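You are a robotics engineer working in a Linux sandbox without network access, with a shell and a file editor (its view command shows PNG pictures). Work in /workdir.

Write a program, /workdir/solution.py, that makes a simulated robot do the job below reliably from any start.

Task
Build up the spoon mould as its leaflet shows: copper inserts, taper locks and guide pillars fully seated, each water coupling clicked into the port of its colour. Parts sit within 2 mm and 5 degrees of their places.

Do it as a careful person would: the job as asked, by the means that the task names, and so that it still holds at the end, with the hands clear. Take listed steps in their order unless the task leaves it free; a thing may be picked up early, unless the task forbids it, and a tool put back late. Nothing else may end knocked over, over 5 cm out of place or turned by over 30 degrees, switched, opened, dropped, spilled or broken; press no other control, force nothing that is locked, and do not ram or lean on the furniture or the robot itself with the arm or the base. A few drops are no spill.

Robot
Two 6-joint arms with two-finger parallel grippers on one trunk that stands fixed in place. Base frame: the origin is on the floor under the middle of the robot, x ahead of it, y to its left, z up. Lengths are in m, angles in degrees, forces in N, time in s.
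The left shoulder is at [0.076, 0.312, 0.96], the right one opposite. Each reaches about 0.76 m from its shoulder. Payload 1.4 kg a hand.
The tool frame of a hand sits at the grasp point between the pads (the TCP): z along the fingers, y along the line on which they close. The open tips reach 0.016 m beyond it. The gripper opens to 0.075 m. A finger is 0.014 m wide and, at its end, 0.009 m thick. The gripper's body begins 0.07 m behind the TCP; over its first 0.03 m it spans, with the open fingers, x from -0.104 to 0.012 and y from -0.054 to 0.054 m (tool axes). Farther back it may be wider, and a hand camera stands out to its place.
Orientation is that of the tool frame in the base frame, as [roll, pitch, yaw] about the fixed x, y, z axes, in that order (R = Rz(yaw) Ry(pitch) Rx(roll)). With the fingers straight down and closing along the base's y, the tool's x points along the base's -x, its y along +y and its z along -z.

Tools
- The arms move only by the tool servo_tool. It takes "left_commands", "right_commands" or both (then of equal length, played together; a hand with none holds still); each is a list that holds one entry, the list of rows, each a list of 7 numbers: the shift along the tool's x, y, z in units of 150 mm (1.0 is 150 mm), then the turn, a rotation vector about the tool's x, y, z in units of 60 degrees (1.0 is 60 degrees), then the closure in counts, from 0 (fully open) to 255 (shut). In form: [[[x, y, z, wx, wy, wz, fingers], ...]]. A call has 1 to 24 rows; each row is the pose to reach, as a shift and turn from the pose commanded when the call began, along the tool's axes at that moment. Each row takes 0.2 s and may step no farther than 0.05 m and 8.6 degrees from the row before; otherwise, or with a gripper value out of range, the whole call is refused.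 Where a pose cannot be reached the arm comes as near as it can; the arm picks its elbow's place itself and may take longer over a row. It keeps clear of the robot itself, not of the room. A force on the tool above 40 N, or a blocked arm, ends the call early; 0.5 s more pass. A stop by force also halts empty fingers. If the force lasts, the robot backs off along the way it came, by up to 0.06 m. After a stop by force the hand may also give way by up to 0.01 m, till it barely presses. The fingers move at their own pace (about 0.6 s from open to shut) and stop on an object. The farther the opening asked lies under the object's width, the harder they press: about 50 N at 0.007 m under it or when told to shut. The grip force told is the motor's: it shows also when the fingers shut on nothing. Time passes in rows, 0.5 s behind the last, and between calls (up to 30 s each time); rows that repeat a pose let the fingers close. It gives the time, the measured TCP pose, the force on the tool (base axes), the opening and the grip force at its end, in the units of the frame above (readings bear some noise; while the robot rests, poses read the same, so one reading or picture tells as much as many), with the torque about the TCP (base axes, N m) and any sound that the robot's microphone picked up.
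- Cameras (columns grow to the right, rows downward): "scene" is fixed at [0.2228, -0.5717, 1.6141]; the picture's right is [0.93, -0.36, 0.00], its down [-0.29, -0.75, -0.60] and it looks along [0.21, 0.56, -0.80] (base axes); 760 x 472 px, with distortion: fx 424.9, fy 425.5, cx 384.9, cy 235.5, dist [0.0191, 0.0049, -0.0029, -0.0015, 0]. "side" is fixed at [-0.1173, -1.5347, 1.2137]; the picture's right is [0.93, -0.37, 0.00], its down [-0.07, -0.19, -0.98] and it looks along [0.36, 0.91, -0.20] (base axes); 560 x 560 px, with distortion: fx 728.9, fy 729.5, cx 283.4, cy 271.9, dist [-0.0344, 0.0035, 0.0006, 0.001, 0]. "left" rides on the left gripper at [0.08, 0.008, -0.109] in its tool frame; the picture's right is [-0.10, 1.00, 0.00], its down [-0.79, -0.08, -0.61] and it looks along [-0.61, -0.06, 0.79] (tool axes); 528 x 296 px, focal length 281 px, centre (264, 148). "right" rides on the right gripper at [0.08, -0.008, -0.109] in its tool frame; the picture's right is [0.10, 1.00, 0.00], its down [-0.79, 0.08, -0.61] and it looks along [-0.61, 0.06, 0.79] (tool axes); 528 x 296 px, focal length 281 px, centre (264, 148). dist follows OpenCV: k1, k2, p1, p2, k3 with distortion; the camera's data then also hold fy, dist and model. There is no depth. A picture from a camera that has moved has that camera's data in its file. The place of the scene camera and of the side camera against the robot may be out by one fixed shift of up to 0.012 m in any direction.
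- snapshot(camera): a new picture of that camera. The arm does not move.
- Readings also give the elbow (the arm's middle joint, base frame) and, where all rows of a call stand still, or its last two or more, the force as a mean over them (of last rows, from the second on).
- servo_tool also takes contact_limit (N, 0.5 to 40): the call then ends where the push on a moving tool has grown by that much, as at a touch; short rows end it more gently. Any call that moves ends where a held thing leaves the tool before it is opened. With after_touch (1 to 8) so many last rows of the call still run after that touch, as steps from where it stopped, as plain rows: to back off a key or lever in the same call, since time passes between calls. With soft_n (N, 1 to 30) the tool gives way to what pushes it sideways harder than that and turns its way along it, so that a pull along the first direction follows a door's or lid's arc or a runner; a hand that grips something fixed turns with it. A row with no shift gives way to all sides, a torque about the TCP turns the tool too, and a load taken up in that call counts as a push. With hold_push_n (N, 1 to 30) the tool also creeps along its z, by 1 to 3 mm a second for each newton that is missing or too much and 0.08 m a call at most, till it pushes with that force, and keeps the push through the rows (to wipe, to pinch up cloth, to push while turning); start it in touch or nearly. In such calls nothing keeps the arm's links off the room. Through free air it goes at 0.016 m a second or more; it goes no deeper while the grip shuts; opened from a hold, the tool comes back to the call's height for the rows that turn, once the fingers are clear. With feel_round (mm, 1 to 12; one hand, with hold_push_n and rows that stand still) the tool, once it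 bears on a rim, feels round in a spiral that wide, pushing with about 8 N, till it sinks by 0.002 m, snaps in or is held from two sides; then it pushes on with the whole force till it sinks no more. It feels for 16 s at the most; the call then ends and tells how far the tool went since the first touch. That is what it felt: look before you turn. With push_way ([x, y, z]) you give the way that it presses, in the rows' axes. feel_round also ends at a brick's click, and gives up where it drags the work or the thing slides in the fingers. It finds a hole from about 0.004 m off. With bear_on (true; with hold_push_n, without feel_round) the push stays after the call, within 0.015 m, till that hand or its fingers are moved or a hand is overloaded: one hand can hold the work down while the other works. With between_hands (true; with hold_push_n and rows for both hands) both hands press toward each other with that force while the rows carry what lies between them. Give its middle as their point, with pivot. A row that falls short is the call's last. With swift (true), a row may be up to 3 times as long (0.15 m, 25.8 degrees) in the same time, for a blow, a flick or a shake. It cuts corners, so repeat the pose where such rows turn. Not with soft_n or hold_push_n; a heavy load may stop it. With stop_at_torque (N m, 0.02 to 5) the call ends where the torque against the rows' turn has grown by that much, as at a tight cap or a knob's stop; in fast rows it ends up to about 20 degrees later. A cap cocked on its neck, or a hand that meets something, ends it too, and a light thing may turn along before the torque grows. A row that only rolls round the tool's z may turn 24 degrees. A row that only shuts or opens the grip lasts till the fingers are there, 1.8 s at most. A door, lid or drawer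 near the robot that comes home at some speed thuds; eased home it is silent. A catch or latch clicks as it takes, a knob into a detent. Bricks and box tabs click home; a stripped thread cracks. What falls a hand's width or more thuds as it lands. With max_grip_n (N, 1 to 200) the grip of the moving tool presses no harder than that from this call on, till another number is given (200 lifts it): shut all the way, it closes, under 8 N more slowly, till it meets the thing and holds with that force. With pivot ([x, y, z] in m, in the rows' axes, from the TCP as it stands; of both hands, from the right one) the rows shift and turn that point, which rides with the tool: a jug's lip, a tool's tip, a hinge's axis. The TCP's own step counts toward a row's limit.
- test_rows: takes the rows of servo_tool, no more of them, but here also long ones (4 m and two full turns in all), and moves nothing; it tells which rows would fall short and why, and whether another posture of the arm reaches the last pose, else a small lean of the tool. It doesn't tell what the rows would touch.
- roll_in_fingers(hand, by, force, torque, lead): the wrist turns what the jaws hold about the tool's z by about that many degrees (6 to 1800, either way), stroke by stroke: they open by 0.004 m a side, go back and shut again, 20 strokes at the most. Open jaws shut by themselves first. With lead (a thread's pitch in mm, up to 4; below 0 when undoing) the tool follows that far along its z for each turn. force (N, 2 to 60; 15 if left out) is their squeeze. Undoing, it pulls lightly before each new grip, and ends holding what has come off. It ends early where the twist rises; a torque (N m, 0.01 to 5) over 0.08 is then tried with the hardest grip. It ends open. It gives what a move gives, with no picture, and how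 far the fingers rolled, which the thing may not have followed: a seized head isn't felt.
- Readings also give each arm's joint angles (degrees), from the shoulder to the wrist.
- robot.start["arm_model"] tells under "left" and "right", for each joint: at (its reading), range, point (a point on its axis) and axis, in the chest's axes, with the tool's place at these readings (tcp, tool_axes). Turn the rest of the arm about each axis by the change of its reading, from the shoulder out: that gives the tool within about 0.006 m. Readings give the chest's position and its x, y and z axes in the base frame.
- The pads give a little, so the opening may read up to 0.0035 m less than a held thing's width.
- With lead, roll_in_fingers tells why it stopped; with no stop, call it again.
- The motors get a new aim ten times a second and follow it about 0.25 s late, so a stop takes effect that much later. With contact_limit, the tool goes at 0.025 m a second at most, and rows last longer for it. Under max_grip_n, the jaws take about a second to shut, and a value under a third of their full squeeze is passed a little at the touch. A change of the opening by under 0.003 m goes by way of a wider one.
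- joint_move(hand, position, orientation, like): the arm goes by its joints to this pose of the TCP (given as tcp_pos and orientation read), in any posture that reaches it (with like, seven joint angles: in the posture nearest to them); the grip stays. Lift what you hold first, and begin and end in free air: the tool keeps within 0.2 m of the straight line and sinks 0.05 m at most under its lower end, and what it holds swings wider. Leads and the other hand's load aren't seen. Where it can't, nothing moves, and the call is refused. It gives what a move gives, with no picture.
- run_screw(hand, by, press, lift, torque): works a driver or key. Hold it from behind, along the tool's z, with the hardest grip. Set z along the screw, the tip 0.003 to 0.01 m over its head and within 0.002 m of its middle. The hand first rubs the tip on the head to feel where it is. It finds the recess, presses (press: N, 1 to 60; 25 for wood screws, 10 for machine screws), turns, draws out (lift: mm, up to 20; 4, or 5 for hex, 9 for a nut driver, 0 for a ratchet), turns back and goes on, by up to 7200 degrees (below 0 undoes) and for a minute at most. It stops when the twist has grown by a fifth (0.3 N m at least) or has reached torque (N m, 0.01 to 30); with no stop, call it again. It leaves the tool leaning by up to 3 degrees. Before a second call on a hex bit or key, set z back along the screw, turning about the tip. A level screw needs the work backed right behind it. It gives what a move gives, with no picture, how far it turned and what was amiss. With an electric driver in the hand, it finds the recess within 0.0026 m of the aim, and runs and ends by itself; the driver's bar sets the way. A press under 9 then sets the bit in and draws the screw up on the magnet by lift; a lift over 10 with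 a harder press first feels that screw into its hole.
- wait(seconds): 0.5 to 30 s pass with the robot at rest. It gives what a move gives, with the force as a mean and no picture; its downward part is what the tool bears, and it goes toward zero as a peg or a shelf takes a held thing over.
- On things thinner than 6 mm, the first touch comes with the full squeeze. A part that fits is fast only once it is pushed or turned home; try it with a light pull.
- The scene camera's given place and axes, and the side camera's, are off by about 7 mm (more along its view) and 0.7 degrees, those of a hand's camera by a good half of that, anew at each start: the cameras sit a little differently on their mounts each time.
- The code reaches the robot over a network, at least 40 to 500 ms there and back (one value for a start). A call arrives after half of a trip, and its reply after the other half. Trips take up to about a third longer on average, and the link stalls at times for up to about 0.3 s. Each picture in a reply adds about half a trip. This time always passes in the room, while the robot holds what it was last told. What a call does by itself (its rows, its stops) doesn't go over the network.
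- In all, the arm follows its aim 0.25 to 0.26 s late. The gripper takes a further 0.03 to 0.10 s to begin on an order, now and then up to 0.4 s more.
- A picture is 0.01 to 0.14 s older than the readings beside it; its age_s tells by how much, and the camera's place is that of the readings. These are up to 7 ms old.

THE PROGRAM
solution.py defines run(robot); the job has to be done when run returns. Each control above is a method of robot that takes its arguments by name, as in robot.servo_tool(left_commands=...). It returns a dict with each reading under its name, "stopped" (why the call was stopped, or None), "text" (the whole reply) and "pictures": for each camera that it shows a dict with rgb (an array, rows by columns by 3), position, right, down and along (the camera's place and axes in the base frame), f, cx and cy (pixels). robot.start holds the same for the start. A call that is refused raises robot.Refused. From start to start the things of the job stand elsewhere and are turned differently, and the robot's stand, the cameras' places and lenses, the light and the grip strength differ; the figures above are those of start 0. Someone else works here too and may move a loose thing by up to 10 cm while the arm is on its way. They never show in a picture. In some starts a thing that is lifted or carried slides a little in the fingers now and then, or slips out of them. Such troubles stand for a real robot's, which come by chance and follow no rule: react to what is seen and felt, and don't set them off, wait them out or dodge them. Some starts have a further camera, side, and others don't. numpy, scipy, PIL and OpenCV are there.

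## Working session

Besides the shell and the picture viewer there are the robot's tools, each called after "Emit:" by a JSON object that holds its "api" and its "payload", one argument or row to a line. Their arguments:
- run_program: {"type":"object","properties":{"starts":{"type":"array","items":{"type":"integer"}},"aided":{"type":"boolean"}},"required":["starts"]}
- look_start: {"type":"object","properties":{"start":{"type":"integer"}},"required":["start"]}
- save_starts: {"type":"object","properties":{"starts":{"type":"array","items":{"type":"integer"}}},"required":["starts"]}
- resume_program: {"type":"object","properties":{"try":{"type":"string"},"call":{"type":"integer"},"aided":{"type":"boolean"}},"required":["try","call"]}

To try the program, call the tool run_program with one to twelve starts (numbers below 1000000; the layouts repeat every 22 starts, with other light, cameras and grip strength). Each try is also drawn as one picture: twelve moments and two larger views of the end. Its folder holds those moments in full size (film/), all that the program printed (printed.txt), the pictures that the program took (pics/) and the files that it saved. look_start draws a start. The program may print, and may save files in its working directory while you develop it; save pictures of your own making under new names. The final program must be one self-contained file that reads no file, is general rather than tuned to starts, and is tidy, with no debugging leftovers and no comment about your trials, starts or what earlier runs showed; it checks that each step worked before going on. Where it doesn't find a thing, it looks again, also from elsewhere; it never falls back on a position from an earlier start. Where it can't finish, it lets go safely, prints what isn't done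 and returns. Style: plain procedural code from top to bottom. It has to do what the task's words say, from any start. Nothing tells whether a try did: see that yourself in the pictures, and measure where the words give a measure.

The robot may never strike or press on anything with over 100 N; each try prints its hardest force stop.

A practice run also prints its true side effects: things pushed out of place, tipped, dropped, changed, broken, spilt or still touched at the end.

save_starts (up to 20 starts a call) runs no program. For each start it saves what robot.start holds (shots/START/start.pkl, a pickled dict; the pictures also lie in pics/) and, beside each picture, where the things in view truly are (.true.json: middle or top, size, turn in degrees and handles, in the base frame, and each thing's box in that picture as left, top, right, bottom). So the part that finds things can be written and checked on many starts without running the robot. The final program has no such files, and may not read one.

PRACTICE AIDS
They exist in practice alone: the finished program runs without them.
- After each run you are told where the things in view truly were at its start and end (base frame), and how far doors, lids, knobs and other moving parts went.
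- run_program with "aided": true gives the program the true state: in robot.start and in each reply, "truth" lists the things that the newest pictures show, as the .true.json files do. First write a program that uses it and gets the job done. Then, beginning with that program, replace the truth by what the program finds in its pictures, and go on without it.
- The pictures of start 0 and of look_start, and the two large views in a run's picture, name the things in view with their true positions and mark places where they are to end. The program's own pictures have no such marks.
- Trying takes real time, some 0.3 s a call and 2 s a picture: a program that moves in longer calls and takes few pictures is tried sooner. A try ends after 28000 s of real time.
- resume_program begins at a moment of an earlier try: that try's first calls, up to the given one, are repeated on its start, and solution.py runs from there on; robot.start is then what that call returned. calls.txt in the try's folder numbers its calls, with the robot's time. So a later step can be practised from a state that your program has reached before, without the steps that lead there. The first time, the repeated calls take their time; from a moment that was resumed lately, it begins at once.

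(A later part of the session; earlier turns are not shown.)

```bash
cd /workdir; cat src/8_plan.py
```

```text
# ---------------------------------------------------------------- choosing grips and moves

GRIP_POINT = np.array([0.002, 0.0, 0.011])
# Grips from the side: the height of the pads' middle, how far that lies beyond the part's axis, the width to allow for (mm)
# and what the grip costs.
COUPLING_GRIPS = [(23.5, 0, 19, 0), (29, 0, 19, 2), (29, -3, 19, 6), (43, 0, 9.5, 4.5), (43, -3, 9.5, 9)]
PILLAR_GRIPS = [(9, 0, 5), (45, 0, 0), (54, 0, 0.3), (64, 0, 2), (70, 0, 6), (64, -4, 6), (70, -4, 10)]
SIDE_GRIPS = {'insert': [(height, 0, width, 0) for width in (62, 38) for height in (13, 24.3, -0.3)], 'red': COUPLING_GRIPS, 'blue': COUPLING_GRIPS,
              'lock': [(18.5, 0, 26, 0), (23, 1, 26, 2), (18.5, -3, 26, 5), (33, 2.5, 23, 6), (34, 0.5, 23, 10), (34, -2.5, 23, 26)],
              'pillar': [(height, beyond, 16, cost) for height, beyond, cost in PILLAR_GRIPS],
              'thick': [(height, beyond, 20, cost) for height, beyond, cost in PILLAR_GRIPS]}
# How deep the hand has to take a part before it lets go, and what it costs not to take it all the way.
RELEASE_DEPTHS = {'insert': [(0.002, 0), (-0.002, 5)], 'lock': [(0.006, 0), (0.001, 3), (-0.003, 6)],
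                  'red': [(0.014, 0), (0.006, 4)], 'blue': [(0.014, 0), (0.006, 4)],
                  'pillar': [(0.026, 0), (0.012, 4)], 'thick': [(0.026, 0), (0.012, 4)]}
# Where the shut fingertips may meet a part to rake it along: the angle up from behind it, the gap to it, the push and the cost.
TOUCHES = [(15, 0.010, 0.0, 0), (50, 0.003, 1.0, 3), (80, 0.001, 2.0, 5), (95, 0.001, 2.5, 8)]
NO_MOVE = Record(cost=math.inf, pick=math.inf, part=None)
FIELD_LOW, FIELD_STEP, FIELD_SIZE = np.array([-0.46, -0.60, -0.048]), 0.004, (205, 290, 76)


def distance_field(things, field=None):
    """A grid of the distances to the nearest thing, up to 3 cm."""
    field = np.full(FIELD_SIZE, 0.03, np.float32) if field is None else field.copy()
    for thing in things:
        extent = np.abs(thing.inward[:3, :3].T) @ thing.half + 0.034
        low, high = (np.clip((thing.middle + way * extent - FIELD_LOW) / FIELD_STEP, 0, FIELD_SIZE).astype(int) for way in (-1, 1))
        for first in range(low[0], high[0], 12):
            cells = (slice(first, min(first + 12, high[0])), *map(slice, low[1:], high[1:]))
            field[cells] = np.minimum(field[cells], distances(thing, FIELD_LOW + FIELD_STEP * np.moveaxis(np.mgrid[cells], 0, -1)))
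    return field


def field_without(part):
    return distance_field(bodies(part), S.field)


def room(field, poses, points, floor=TABLE):
    """For each pose, the smallest distance of these points to the table or a thing."""
    least = np.empty(len(poses))
    for first in range(0, len(poses), 200):
        placed = apply_each(poses[first:first + 200], points)
        near = placed[..., 2] - floor
        cells = np.clip((placed - FIELD_LOW) / FIELD_STEP, 0, np.subtract(FIELD_SIZE, 1))
        close = field[tuple(np.moveaxis(cells.astype(int), -1, 0))] < 0.029
        near[close] = np.minimum(near[close], map_coordinates(field, cells[close].T, order=1))
        least[first:first + 200] = near.min(1)
    return np.minimum(least, 0.03)


def hold_at(R, height):
    """The hand's pose in a part's frame, with the middle of the pads on its axis at this height (mm)."""
    return frame(R, UP * height * MM - R @ GRIP_POINT)


def spun(kind, hold, stops):
    """The hand's poses that give the same hold, turned about the part's axis."""
    return np.array([hold] if kind == 'insert' else [frame(rot_z(spin)) @ hold for spin in np.arange(0, 360, 7.5 if stops else 15)])


def grips_for(kind, stops):
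    """The ways to hold a part; the more stops on the table are allowed, the more unusual ways."""
    grips, own = [], part_blocks(Record(kind=kind, shape=SHAPES[kind], pose=np.eye(4)))
    tilts = [np.r_[-40:78:5], np.r_[-40:35:5, 35:57:2.5, 57.5:70:1.25, 70:78:2.5], np.r_[-180:-40:10, -40:80:5, 80:180:10]][min(stops, 2)]
    for height, beyond, width, cost in SIDE_GRIPS[kind]:
        for tilt in tilts if beyond >= 0 else tilts[(tilts > 48) & (stops == 1)]:
            for spin in {62: (90, -90), 38: (0, 180)}.get(width, (0,)):
                hold = shifted(hold_at(hand_axes(spin, tilt), height), [beyond * MM * np.clip(tilt / 45, -1, 1), 0, 0])
                gap = clearance(apply(hold, fingers_at(width * MM + 0.008)), own, floor=-1) / MM
                if gap > -0.5 and (-45 < tilt < 80 or cost != 2) and (height > 10 or stops > 1):
                    grips.append(Record(holds=spun(kind, hold, stops), width=width * MM, cost=cost + max(0, 3 - gap) ** 2 / 2))
                    grips[-1].note = (spin, float(tilt), height, beyond) #DEV
    if stops > 1 and kind in ('lock', 'red', 'blue'):
        for way in (90, -90):
            hold = hold_at(rot_y(90) @ rot_z(way), SHAPES[kind].height / MM / 2)
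            grips.append(Record(holds=spun(kind, hold, stops), width=SHAPES[kind].height, cost=4))
            grips[-1].note = 'ends' #DEV
    return grips


def strain(arm, hands, width, field):
    """How awkward each pose of the hand is: near to things, to the end of the reach or to a failure. Infinite if impossible."""
    cost = np.full(len(hands), np.inf)
    good = np.flatnonzero(hands[:, 2, 2] < -0.2)
    q, spare = true_joints(arm, hands[good])
    good, q, spare = (x[spare.min(1) > 0] for x in (good, q, spare))
    fingers = room(field, hands[good], fingers_at(width), TABLE - 0.006) / MM
    good, q, spare, fingers = (x[fingers > -2.5] for x in (good, q, spare, fingers))
    wrists = hands[good] @ frame(p=ROLL_AXIS * MM)
    wrists[:, :3, :3] = wrists[:, :3, :3] @ Rotation.from_rotvec(np.outer(arm.side * q[:, 5], UP), degrees=True).as_matrix()
    body = np.minimum(room(field, hands[good], BODY_POINTS * MM), room(field, wrists, MOTOR_POINTS * MM)) / MM
    terms = [(10 - fingers) / 5, (3 - fingers) / 1.2, (25 - body) / 10, (7 - body) / 2, (55 - q[:, 2]) / 15, (EASY_ELBOW - q[:, 2]) / 4,
             np.maximum(0, 12 - spare[:, [0, 1, 3, 4, 5]]).sum(1) / 6]
    cost[good] = (np.maximum(terms, 0) ** 2).sum(0) + np.where(body < -3, np.inf, 0)
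    for failed in S.failures:
        change = hands[good] - failed
        cost[good] += 3 * np.exp(-(change[:, :3, :3] ** 2).sum((1, 2)) / 0.3 - (length(change[:, :3, 3]) / 0.012) ** 2)
    return cost


def skewed(hands, skew):
    """Poses of the hand turned about the middle of its pads: round the upright, then round its heading.

    Shutting the fingers turns the part to suit them.
    """
    turned = frame(rot_z(skew[0])) @ hands
    cants = Rotation.from_rotvec(np.cross(turned[..., :3, 1], UP).reshape(-1, 3) * skew[1], degrees=True).as_matrix()
    turned[..., :3, :3] = cants.reshape(turned[..., :3, :3].shape) @ turned[..., :3, :3]
    return shifted(turned, (hands - turned)[..., :3, :] @ np.r_[GRIP_POINT, 1])


def skewed_width(width, skew):
    """How wide the fingers have to be to pass a part that lies askew between them."""
    slant = math.tan(math.radians(length(skew)))
    return width + slant * (0.008 + 0.010 * slant)


def grip_strains(poses, grips, wanted, field, every=1, skew=(0, 0), cant=0.2):
    """Strain and best hold for each pose of a part, arm and wanted grip, of every so many holds that are level enough."""
    cost = np.full((len(poses), 2, len(grips)), np.inf)
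    spin = np.zeros(cost.shape, int)
    for g, grip in enumerate(grips):
        hands, width = poses[:, None] @ grip.holds[::every], min(0.075, skewed_width(grip.width, skew) + 0.009)
        level = np.abs(hands[..., 2, 1]) < cant
        if not level.any() or length(skew) > 25 and grip.width > 0.03:
            continue
        hands = skewed(hands[level], skew) if any(skew) else hands[level]
        for a in np.flatnonzero(wanted[:, g]):
            each = np.full(level.shape, np.inf)
            each[level] = strain(S.arms[a], hands, width, field) + (hands[:, 2, 1] / 0.15) ** 2
            cost[:, a, g], spin[:, a, g] = each.min(1), every * each.argmin(1)
    return cost, spin


def seat_costs(place, grips, wanted, field):
    """Cost, best hold and depth of seating a part, for each arm and grip."""
    depths, extras = np.array(RELEASE_DEPTHS[place.kind]).T
    poses = np.array([shifted(mouth_pose(place), -UP * depth) for depth in depths])
    cost, spin = grip_strains(poses, grips, wanted, field)
    tilts = np.array([180 - lean(grip.holds[0]) for grip in grips])
    cost += extras[:, None, None] + np.abs(tilts - 20) / 40
    for a, arm in enumerate(S.arms):
        for g in np.flatnonzero(np.isfinite(cost[:, a]).any(0)):
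            above = shifted(mouth_pose(place), UP * 0.025) @ grips[g].holds[spin[:, a, g]]
            cost[true_joints(arm, above)[1].min(1) <= 0, a, g] = np.inf
    best = cost.argmin(0)
    return cost.min(0), np.take_along_axis(spin, best[None], 0)[0], depths[best]


def spare_poses(kind, fallen, field, shunned):
    """Poses in which a part may be set down on the free table before the robot, and what each costs."""
    spots = np.array([frame(p=(x, y, TABLE)) for x in (-0.19, -0.163, -0.135, -0.09, -0.05) for y in np.arange(-0.35, 0.281, 0.035)])
    spots = spots[[all(length((spot[:3, 3] - point)[:2]) > 0.05 for point in shunned) for spot in spots]]
    poses = []
    for posture in rests(kind, False) + [pose for pose in rests(kind, True) if fallen and 80 < lean(pose) < 100]:
        posture = shifted(posture, -apply(posture, UP * SHAPES[kind].height / 2) * [1, 1, 0])
        poses.append((spots if lean(posture) < 20 else spots[len(poses) % 3::3]) @ posture)
    poses = np.vstack(poses)
    gap = room(field, poses, SHAPES[kind].points, -1)
    return poses[gap > 0.012], (0.03 - gap[gap > 0.012]) / 0.012


def skews_for(part):
    """The angles by which the hand may be off the way that a part lies or stands."""
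    if part.kind == 'insert':
        return [(angle, 0) for angle in span(24, 12)]
    return [(angle, 0) for angle in span(60, 12)] if lean(part.pose) > 45 else [(0, angle) for angle in span(18, 9)]


def pick_costs(part, grips, field, skews=((0, 0),)):
    """Cost, best hold and best skew of picking up a part, for each arm and grip."""
    wanted, cant = np.full((2, len(grips)), part.in_hand is None), 0.55 if part.kind == 'insert' else 0.3
    cost, spin = np.array([grip_strains(part.pose[None], grips, wanted, field, 1, skew, cant) for skew in skews])[:, :, 0].swapaxes(0, 1)
    cost += (length(skews)[:, None, None] / 8) ** 2 + [grip.cost for grip in grips]
    best = cost.argmin(0)
    return cost.min(0), np.take_along_axis(spin, best[None], 0)[0].astype(int), np.array(skews)[best]


def best_move(part, place, field, stops, shunned=()):
    """The first move of the cheapest way for a part into a place, or without one just out of the way.

    It may take up to so many stops on the table, which keep away from the shunned points.
    """
    grips = grips_for(part.kind, stops)
    if part.in_hand is not None:
        grips.append(Record(holds=spun(part.kind, inverse(part.in_hand), stops), width=part.width, cost=0))
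        grips[-1].note = 'held' #DEV
    pick, pick_spin, skew = pick_costs(part, grips, field)
    pick[[arm.held is part for arm in S.arms], -1] = 0
    wanted = np.isfinite(pick) | (stops > 0)
    onward, spin, depth = seat_costs(place, grips, wanted, field) if place else np.zeros((3, 2, len(grips)))
    goal = np.tile(mouth_pose(place) if place else np.eye(4), (2, len(grips), 1, 1))
    best = NO_MOVE
    for stop in range(0 if place else 1, stops + 1):
        if stop == 1:
            if part.in_hand is None and pick.min() > 4:
                pick, pick_spin, skew = pick_costs(part, grips, field, skews_for(part))
            poses, pose_cost = spare_poses(part.kind, stops > 1, field, shunned)
            wanted = (pick < pick.min() + 8) | (onward < onward.min() + 4) & (place is not None) | (stops > 1)
            table, table_spin = grip_strains(poses, grips, wanted, field, 4)
        if stop:
            pause = (table + onward + [grip.cost for grip in grips]).min((1, 2)) + pose_cost + (8 if part.kind in COUPLINGS else 4)
            choice = (table + pause[:, None, None]).argmin(0)
            onward, spin = (np.take_along_axis(x, choice[None], 0)[0] for x in (table + pause[:, None, None], table_spin))
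            goal = poses[choice]
        total = pick + onward
        a, g = np.unravel_index(total.argmin(), total.shape)
        if total[a, g] < best.cost:
            hold = grips[g].holds[pick_spin[a, g]]
            best = Record(cost=total[a, g], pick=pick[a, g], arm=S.arms[a], part=part, place=None if stop else place, depth=depth[a, g],
                          hold=hold, stroke=None, skew=skew[a, g], width=grips[g].width, goal=goal[a, g] @ grips[g].holds[spin[a, g]] @ inverse(hold))
            best.note = (stop, grips[g].note, skew[a, g].tolist(), round(float(pick[a, g]), 1), round(float(onward[a, g]), 1)) #DEV
        if best.cost < min(pick.min(), 10) + 6 + 4 * stop or stop and not np.isfinite(pick).any() or not np.isfinite(onward).any():
            break
    return best


def stops_for(part):
    return 3 if part.fallen else 1


def clearing_move(part, place, cost):
    """A move that takes another loose part out of the way, if that is what makes this one so hard."""
    others = [other for other in loose_parts() if other is not part]
    move = best_move(part, place, distance_field(bodies(part, *others), S.field), stops_for(part))
    if not others or not move.cost < cost - 8:
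        return None
    points = np.vstack([apply(pose @ move.hold, hand_points(move.width + 0.010)) for pose in (part.pose, move.goal)])
    blocker = min(others, key=lambda other: clearance(points, part_blocks(other), 1, -1))
    move = best_move(blocker, None, field_without(blocker), stops_for(blocker), points[::25])
    return move if move.cost < cost else None


def stroke_costs(part, field):
    """Short level strokes that nothing bars for a part, each with how hard it is to pick up afterwards."""
    strokes, grips = ring((0, 0, 0), 0.04, 16)[:, :3], grips_for(part.kind, stops_for(part))
    poses = np.array([[shifted(part.pose, stroke * share) for share in np.linspace(0, 1, 5)] for stroke in strokes])
    gaps = room(field, poses.reshape(-1, 4, 4), part.shape.points, -1).reshape(len(strokes), -1)
    beyond = (part.pose[:3, 3] + 2 * strokes)[:, :2] / MM
    free = (gaps.min(1) > min(gaps[0, 0], 0.002) - 0.001) & ((beyond > TABLE_LOW) & (beyond < TABLE_HIGH)).all(1)
    picks = grip_strains(poses[:, -1], grips, np.full((2, len(grips)), True), field, 2, cant=0.55)[0] + [grip.cost for grip in grips]
    far = np.min([length(poses[:, -1, :3, 3] - shoulder_of(arm)) for arm in S.arms], 0)
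    costs = np.minimum(picks.min((1, 2)), 25) + np.maximum(far - 0.6, 0) / 0.02 + (0.03 - gaps[:, -1]) / 0.01
    return list(zip(strokes[free], costs[free]))


def raking_move(part):
    """The best stroke of the shut fingertips to draw a part to where it is easier to grip."""
    field, own, best = field_without(part), distance_field(part_blocks(part)), NO_MOVE
    middle = apply(part.pose, UP * part.shape.height / 2)
    headings, tilts, rolls = (x.ravel() for x in np.meshgrid(span(60, 15), np.r_[-15:60:7.5, 60:76:3], span(90, 30)))
    turns = [hand_axes(heading, tilt) @ rot_z(roll) for heading, tilt, roll in zip(headings, tilts, rolls)]
    turns = np.array([frame(R, R @ (np.clip(4 * R[2], -1, 1) * [0.007, 0.006, 0] - UP * 0.016)) for R in turns])
    for (stroke, after), (angle, gap, force, extra), arm in product(stroke_costs(part, field), TOUCHES, S.arms):
        ray = middle + np.outer(np.arange(0, 0.06, 0.0005), rot_z(bearing(-stroke)) @ rot_y(-angle)[:, 0])
        tip = ray[(np.min([distances(body, ray) for body in part_blocks(part)], 0) > gap).argmax()]
        hands = frame(rot_z(bearing(tip - shoulder_of(arm))), tip) @ turns
        costs = after + extra + np.abs(rolls) / 60 + sum(strain(arm, shifted(hands, stroke * share), 0, field) for share in (0, 1)) / 2
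        costs[room(own, hands, fingers_at(0), -1) < -0.002] = math.inf
        if costs.min() < best.cost:
            best = Record(cost=costs.min(), arm=arm, part=part, hand=hands[costs.argmin()], stroke=stroke, force=force)
            best.goal, best.note = shifted(part.pose, stroke), ('rake', angle, *(float(x[costs.argmin()]) for x in (headings, tilts, rolls)), round(float(after), 1)) #DEV
    return best


def lying_in(place):
    """The loose parts that are in or over a place."""
    points = np.vstack([apply(pose, SHAPES[place.kind].points) for pose in (seat_pose(place), mouth_pose(place))])
    return [part for part in loose_parts() if clearance(points, part_blocks(part), floor=-1) < 0.001]


def choose_move(place):
    """The best next move towards filling a place, which may first have to be cleared; or None."""
    intruders, best = lying_in(place), NO_MOVE
    parts = held_parts() or intruders or [part for part in loose_parts() if part.kind == place.kind]
    for direct, part in product((True, False), parts):
        goal = place if part.kind == place.kind and all(other is part for other in intruders) else None
        if direct and goal or not direct and best.cost > 6:
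            move = best_move(part, goal, field_without(part), 0 if direct else max(stops_for(part), 2 * (goal is None)))
            best = Record(**{**vars(move), 'cost': move.cost + part.takes}) if move.cost + part.takes < best.cost else best
    if best.cost > 14 and parts and not held_parts():
        best = clearing_move(best.part or parts[0], place, best.cost) or best
    if best.pick > 12 and parts and not held_parts():
        rake = raking_move(best.part or parts[0])
        best = rake if rake.cost < best.pick + 2 * (best.part or parts[0]).takes else best
    return best if best.cost < math.inf else None


def shut_in(part):
    """Whether the parts that are seated before it would make a part much harder to pick up."""
    last = max(i for i, place in enumerate(S.places) if place.kind == part.kind)
    seated = [Record(kind=place.kind, shape=SHAPES[place.kind], pose=seat_pose(place)) for place in S.places[:last]]
    field = field_without(part)
    later = distance_field([body for other in seated for body in part_blocks(other)], field)
    if pick_costs(part, grips_for(part.kind, 0), later)[0].min() < 5:
        return False
    grips = grips_for(part.kind, stops_for(part))
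    return pick_costs(part, grips, later)[0].min() > pick_costs(part, grips, field)[0].min() + 4
```

```bash
cd /workdir; cat src/9_look.py src/9_zdev.py
```

```text
# ---------------------------------------------------------------- looking round

# Views of the first look round: target x and y (mm), distance, steepness and swing.
SURVEY = {'left': [(-20, 30, 0.40, 55, 0), (-130, 170, 0.36, 72, -25), (-60, 260, 0.34, 65, 15), (90, 220, 0.32, 58, 5),
                   (-130, -60, 0.36, 62, 0), (70, 0, 0.33, 50, -10), (110, 70, 0.26, 70, -20), (0, 60, 0.24, 30, 25), (-20, 100, 0.26, 38, -45)],
          'right': [(-20, -40, 0.40, 55, 0), (-130, -230, 0.36, 72, 25), (70, -260, 0.32, 58, -5), (-130, 0, 0.36, 62, 0),
                    (70, -80, 0.33, 50, 10), (110, -70, 0.26, 70, 20), (0, -60, 0.24, 30, -25), (-20, -150, 0.26, 38, 45)]}


def locate_mould():
    """The mould's pose in the base frame, or None. The arms make way for the fixed cameras if they have to."""
    pictures = S.robot.start['pictures']
    for x, y, z, heading in ((0.25, 0.42, 1.0, 0), (0.10, 0.52, 1.05, 60), (0.22, 0.22, 1.08, 0), (0.36, 0.40, 1.08, -10), (0.25, 0.42, 1.0, 0)):
        for name in ('scene', 'side', 'left', 'right'):
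            pose = find_mould(make_view(pictures[name])) if name in pictures else None
            if pose is not None:
                return pose
        for arm in S.arms:
            joint_move(arm, backward(arm.side, frame(hand_axes(heading * arm.side, 5), [x, y * arm.side, z])))
        pictures = {name: S.robot.snapshot(camera=name)['pictures'][name] for name in pictures}
    return None


def learn_from(view, doubts):
    """Place a view by the mould in it, and calibrate its arm by that."""
    arm = view.arm
    view.pose = tool_pose(arm, view.q) @ arm.mount
    cover_fingers(view, 4)
    view.placed = sight_mould(view, doubts)
    if view.placed:
        floor = np.diag(np.r_[np.radians([0.15] * 3), [0.0007] * 3] ** 2)
        scatter = np.linalg.inv(view.placed.information + np.eye(6)) + floor
        arm.sights.append(Record(q=view.q, pose=view.pose, weight=np.linalg.inv(np.linalg.cholesky(scatter))))
        calibrate(arm)


def go_to_view(arm, target, *how):
    """Take a hand to where it sees the target as `viewpoint` is asked to. False if there is no such place."""
    if other_arm(arm).held is None:
        park(other_arm(arm))
    M = viewpoint(arm, target, *how)
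    if M is not None:
        arm.closure = 0
        travel(arm, M)
    return M is not None


def survey(arm):
    """Look at the mould and the table from all round, and calibrate an arm by the mould."""
    views, measured = [], False
    for x, y, *how in SURVEY[arm.name]:
        if repeat(go_to_view, 2, arm, np.array([x * MM, y * MM, TABLE / 2]), *how):
            views.append(hand_view(arm, 0))
            measured = measured or measure_mount(arm, views)
            learn_from(views[-1], (8,) if len(arm.sights) < 2 else (0, 8))
    for view in views:
        if not view.placed:
            learn_from(view, (0, 3))
    arm.table = table_colour(views)
    for view in views:
        label(view)
    return views


def cover_hand(view, arm):
    """Take another arm's hand out of a view."""
    M, finger = tool_pose(arm), FINGER_POINTS + [0, arm.width / MM / 2, 0]
    for body in (finger, finger * [1, -1, 1], BODY_POINTS[BODY_POINTS[:, 0] <= 12], BODY_POINTS[BODY_POINTS[:, 0] > 12]):
        if apply(inverse(view.pose) @ M, body * MM)[:, 2].min() > 0.02:
            cover(view, apply(M, body * MM), 2)


def loose_parts():
    return [part for part in S.parts if part.pose is not None and not part.seated and part.in_hand is None]


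def lose(part):
    part.last_spot, part.pose, part.in_hand, part.seated = part.pose[:3, 3], None, None, False


def notice_gaps(view, without):
    """Count the parts as lost that this view should show and does not."""
    for part in loose_parts():
        (colour, probes), things = COLOURS[part.kind], scenery(part)
        shown = colours_at([view], apply(part.pose, np.array(probes) * MM), things)[0]
        if part is not without and UNSEEN not in shown and colour not in shown and length((part.pose - view.pose)[:3, 3]) < 0.45:
            found = fit([view], open_outline(part.shape, part.pose, things), part.pose, part.pose, [0.3, 0.3, 1, 0.003, 0.003, 0.002])
            note('   gap?', part.kind, part.pose[:2, 3] / MM, shown, round(found.share, 2), found.count) #DEV
            if found.share < 0.35 and found.count > 30:
                lose(part)


def placed_view(arm, subject=None):
    """A hand view that is put right by the mould in it, if enough of that shows. So is the arm's pose."""
    view = hand_view(arm)
    cover_hand(view, other_arm(arm))
    free = view.free.copy()
    if arm.held is not None:
        arm.held.pose = tool_pose(arm) @ arm.held.in_hand
    for part in S.parts:
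        if part.pose is not None and not part.seated and apply(inverse(view.pose) @ part.pose, part.shape.points)[:, 2].min() > 0.02:
            cover(view, apply(part.pose, part.shape.points), 3)
    view.placed = sight_mould(view, (0, 3))
    view.edges, view.sighted, view.state = edge_pixels(view, mould_outline, np.eye(4))[1], S.log[-1], pickle.dumps([(p.pose, p.seated, p.in_hand) for p in S.parts]) #DEV
    view.free = free
    if view.placed:
        arm.fix = view.pose @ inverse(tool_pose(arm) @ arm.mount) @ arm.fix
    label(view)
    notice_gaps(view, subject)
    return view


def look_at(target, distance, steepness, swings, subject=None, across=(0, 0, 0)):
    """Views of a spot by the nearer arm, or by the one that is at work if it is not much farther; else by the other."""
    for arm in sorted(S.arms, key=lambda one: length(shoulder_of(one) - target) + 0.15 * parked(one)):
        views = [placed_view(arm, subject) for swing in swings
                 if arm.held is None and repeat(go_to_view, 2, arm, target, distance, steepness, swing, None, across)]
        if views:
            break
    return views


def groove_depths(view, pose, things, way):
    """How far the brass narrows in the middle of one end of a coupling, for each flank in view (mm)."""
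    side = rot_z(bearing(apply(inverse(pose), view.pose[:3, 3])) + 90)[:, 0]
    brass = np.maximum(view.arm.table[1] - tints(view)[..., 1], 0)
    heights = 23 + way * np.array([11.5, 12.3, 13, 15.5, 16.5, 17.5, 19.7, 20.3, 21])
    depths = []
    for flank in (side, -side):
        points = apply(pose, (heights[:, None, None] * UP + np.arange(6.5, 1.9, -0.25)[:, None] * flank) * MM)
        if in_sight(view, points[:, 4:12].reshape(-1, 3), things).all():
            inward = np.maximum.accumulate(sample(brass, project(view, points)), 1)
            radii = 0.25 * np.clip(inward / max(np.median(inward[:, -1]), 0.2), 0, 1).sum(1).reshape(3, 3).mean(1)
            depths.append((radii[0] + radii[2]) / 2 - radii[1])
    return depths


def check_ends(part):
    """Look at a coupling from the side, and turn its pose round if the groove is at the other end."""
    evidence, things = 0.0, scenery(part)
    for swing in (-25, 25, 70):
        middle = frame(p=apply(part.pose, UP * part.shape.height / 2))
        for view in look_at(middle[:3, 3], 0.17, 15 + 0.6 * min(lean(part.pose), 180 - lean(part.pose)), [swing], part, part.pose[:3, 2]):
            moves = move_grid(view.pose, span(1.5, 0.75), span(1.5, 0.75), 0, 0, 0, 0)
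            found = search([view], open_outline(part.shape, part.pose, things), part.pose, moves, middle, [2, 2, 2, 0.002, 0.002, 0.002], 2)
            for way in (1, -1) if found.share > 0.5 else ():
                evidence += way * np.clip(np.array(groove_depths(view, found.pose, things, way)) - 0.3, -0.4, 0.4).sum()
            eye = apply(inverse(found.pose), view.pose[:3, 3]) - UP * 0.023; mark([view], part, found.pose) #DEV
            note(f'   ends v{len(S.views) - 1} share {found.share:.2f} d {length(eye):.2f} el {bearing([length(eye[:2]), eye[2]]):.0f}', [np.round(groove_depths(view, found.pose, things, way), 2).tolist() for way in (1, -1)], round(evidence, 2)) #DEV
        if abs(evidence) > 0.8:
            break
    if evidence < 0:
        part.pose = part.pose @ frame(rot_x(180), UP * part.shape.height)
        part.fallen = True


def lost_parts():
    return sorted((part for part in S.parts if part.pose is None), key=lambda part: part.searches)


def lost_like(kind):
    """The lost parts that look like this kind, and their kinds."""
    parts = [part for part in lost_parts() if part.kind.replace('thick', 'pillar') == kind.replace('thick', 'pillar')]
    return parts, sorted({part.kind for part in parts})


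def claim(found):
    """Give a find's pose to a lost part of its kind, unless a known part is there."""
    part = next((part for part in lost_parts() if part.kind == found.kind), None)
    if part is not None and clearance(found.spot[None], bodies(), floor=-1) > 0:
        part.pose, part.fallen, part.searches = found.pose, lean(found.pose) > 12, 0
        part.confirmed = part.last_spot is not None and length(found.pose[:3, 3] - part.last_spot) < 0.005
        note(f'   claim {found.kind} merit {found.merit:.2f} at', found.spot / MM, f'lean {lean(found.pose):.0f}', found.fits) #DEV
        if part.fallen and part.kind in COUPLINGS:
            check_ends(part)


def take_stock(views, cells):
    """Give the lost parts their poses where the views leave no doubt. Returns the doubtful finds, the best first."""
    doubts = []
    for fallen in (False, True):
        expect(views if lost_parts() else [])
        for kind in ('insert', 'lock', 'red', 'blue', 'pillar'):
            parts, kinds = lost_like(kind)
            for found in find_parts(views, kinds, fallen, len(parts), cells) if parts else []:
                note(f'   stock {found.kind} fallen={fallen} merit {found.merit:.2f} views {found.views} colour {found.colour:.2f} at', found.spot / MM, f'lean {lean(found.pose):.0f}', found.fits) #DEV
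                if not fallen and found.views > 1 and found.merit > (SURE if parts[0].last_spot is None else 0.75):
                    claim(found)
                elif found.merit > 0.43:
                    doubts.append(found)
    return sorted(doubts, key=lambda found: -found.merit)


def examine(views, doubt, cells):
    """The best reading of a doubtful find in these views; standing is likelier than lying."""
    things, kinds = scenery(), lost_like(doubt.kind)[1] or [doubt.kind]
    cells = cells[length((cells - doubt.spot)[:, :2]) < doubt.shape.height / 2 + 0.01]
    expect(views)
    again = fit_leaning(views, fit_part(views, doubt.kind, doubt.pose, things, True), things)
    fallen = [best_variant(views, kinds, again.pose, things, True)] + find_parts(views, kinds, True, 1, cells)
    standing = find_parts(views, kinds, False, 1, cells)
    for found in standing:
        found.merit += 0.07
    found = best_of(standing + fallen)
    note(f'   examine {found.kind} merit {found.merit:.2f} views {found.views} colour {found.colour:.2f} at', found.spot / MM, f'lean {lean(found.pose):.0f}', found.fits) #DEV
    return found


def search_table(views):
    """Look until no part is lost, beginning round the spot where one was last, and asking less of a find as it goes on."""
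    examined, visited, spots, cells = [], [], open_cells(0.04), open_cells(0.003)
    for turn_number in range(8):
        around = lost_parts()[0].last_spot
        near = cells[:, 2] == TABLE if around is None else length(cells[:, :2] - around[:2]) < 0.125 + 0.08 * turn_number
        looks = 0
        for doubt in take_stock(views, cells[near]) if views else []:
            known = any(length(doubt.spot - found.spot) < 0.015 and doubt.merit < found.merit + 0.1 for found in examined)
            if looks < 2 + len(lost_parts()) // 2 and lost_like(doubt.kind)[0] and not known:
                views, looks = views + look_at(doubt.spot, 0.2, 50, (-30, 30)), looks + 1
                examined.append(examine(views, doubt, cells))
                if examined[-1].merit > 0.63:
                    claim(examined[-1])
        for found in sorted(examined, key=lambda found: -found.merit):
            if found.merit > 0.63 - 0.025 * turn_number:
                claim(found)
        if not lost_parts():
            return
        seen = sum(in_sight(view, spots + UP * 0.012, scenery()) * 1.0 for view in views) + np.zeros(len(spots))
        seen += sum(3 * (length(spots - spot) < 0.08) for spot in visited) + (0 if around is None else length(spots - around) / 0.06)
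        visited.append(spots[seen.argmin()])
        views = views[-26:] + look_at(visited[-1], 0.34, 65, (-20, 20))
    for part in lost_parts():
        part.searches += 1


import pickle,glob,json,sys,time,os,traceback
np.set_printoptions(precision=1,suppress=True,linewidth=190,legacy='1.25')
T0=time.time()
import resource
def note(*a): print(*a) if a[0].startswith(' ') else print(*a,f'[t={S.clock:.0f} real={time.time()-T0:.0f} cpu={time.process_time():.0f} m={resource.getrusage(0).ru_maxrss//1024} v={len(S.views)}]')
def mark(views,part,pose):
    for v in views: v.marks=edge_pixels(v,part.shape.outline,pose)[1]
def keep(view):
    S.views.append(view)
    if len(S.views)>50:
        for v in S.views[:-44]: v.image=v.ridges=v.labels=v.depths=v.bare=v.plain=None
    if time.process_time()>1100 or S.clock>3400: raise TimeoutError('dev limit')
def surveyed():
    dump('S0.pkl')
    if os.path.exists('/workdir/survey_only'): raise TimeoutError('survey only')
def dump(name='S.pkl'):
    vs=[Record(**{k:(cv2.imencode('.jpg',x,[1,97,cv2.IMWRITE_JPEG_SAMPLING_FACTOR,cv2.IMWRITE_JPEG_SAMPLING_FACTOR_444])[1] if k=='rgb' and name=='S.pkl' else cv2.imencode('.png',x)[1] if k=='free' else x) for k,x in vars(v).items() if k not in('image','ridges','labels','depths','bare','plain')}) for v in S.views]
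    for p in S.parts: p.shape=None
    pickle.dump({**{k:x for k,x in vars(S).items() if k not in('robot','field')},'views':vs},open(name,'wb'))
    for p in S.parts: p.shape=SHAPES[p.kind]
def revive(v):
    v.image=cv2.GaussianBlur(np.sqrt(v.rgb.astype(np.float32)*255),(0,0),.6);v.ridges=edge_field(v.image,.8,1.3)
    if getattr(getattr(v,'arm',None),'table',None) is not None: label(v)
def restore(f,live=True):
    for k,x in pickle.load(open(f,'rb')).items(): setattr(S,k,x)
    for p in S.parts: p.shape=SHAPES[p.kind];p.searches=getattr(p,'searches',0)
    for v in S.views:
        if v.rgb.ndim<3: v.rgb=cv2.imdecode(v.rgb,1)
        if v.free.ndim<2 or v.free.shape[1]==1: v.free=cv2.imdecode(v.free,0)
    for v in S.views if live else []: revive(v)
KIND={'cavity insert':'insert','guide pillar':'pillar','thick guide pillar':'thick','taper lock':'lock','blue water coupling':'blue','red water coupling':'red'}
def true_mould():
    M=inverse(S.base)
    if abs(bearing(M[:3,0]))>20: return frame(rot_z(-45),[.443,-.159,.78])
    return frame(None,[round((M[0,3]-.025)/.05)*.05+.025,round(M[1,3]/.05)*.05,.78])
def true_parts(n):
    th={};B=inverse(true_mould())
    for f in glob.glob(f'/workdir/shots/{n%22}/pics/*.true.json'):
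        for t in json.load(open(f))['things']:
            if t['name'] in KIND: th[tuple(t['centre'])]=t
    return [Record(kind=KIND[t['name']],shape=SHAPES[KIND[t['name']]],seated=False,in_hand=None,takes=0,last_spot=None,fallen=bool(t['tilt']),tilt=t['tilt'],pose=B@frame(rot_z(t['yaw']),np.array(t['centre'])-[0,0,t['size'][2]/2])) for k,t in sorted(th.items())]
def said(reply):
    S.clock=reply['time_s']
    extra=[l for l in reply['text'].split('\n') if l and not l.startswith(('time_s','left_','right_','chest')) and 'joints allow' not in l and 'stops so far' not in l[:20] or 'stopped in' in l]
    if extra: print('   SAID',reply['time_s'],' | '.join(extra)[:300])
_run=run;_fill=fill
def fill(place):
    if place is S.places[0]: dump('S1.pkl')
    _fill(place)
def run(robot):
    import contextlib
    with open('log.txt','w',buffering=1) as f,contextlib.redirect_stdout(f):
        try:
            if os.path.exists('/workdir/exp.py'): S.robot=robot;exec(open('/workdir/exp.py').read(),globals())
            else: _run(robot)
        except TimeoutError as e: print(e)
        except Exception: traceback.print_exc(file=f)
        finally: note('END');dump()
    L=open('log.txt').read().split('\n');print('\n'.join([' / '.join(l.split(': ')[-1][:22] for l in L if l.startswith('Trying'))[:300]]+[l[:200] for l in L[-3:]]))
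```

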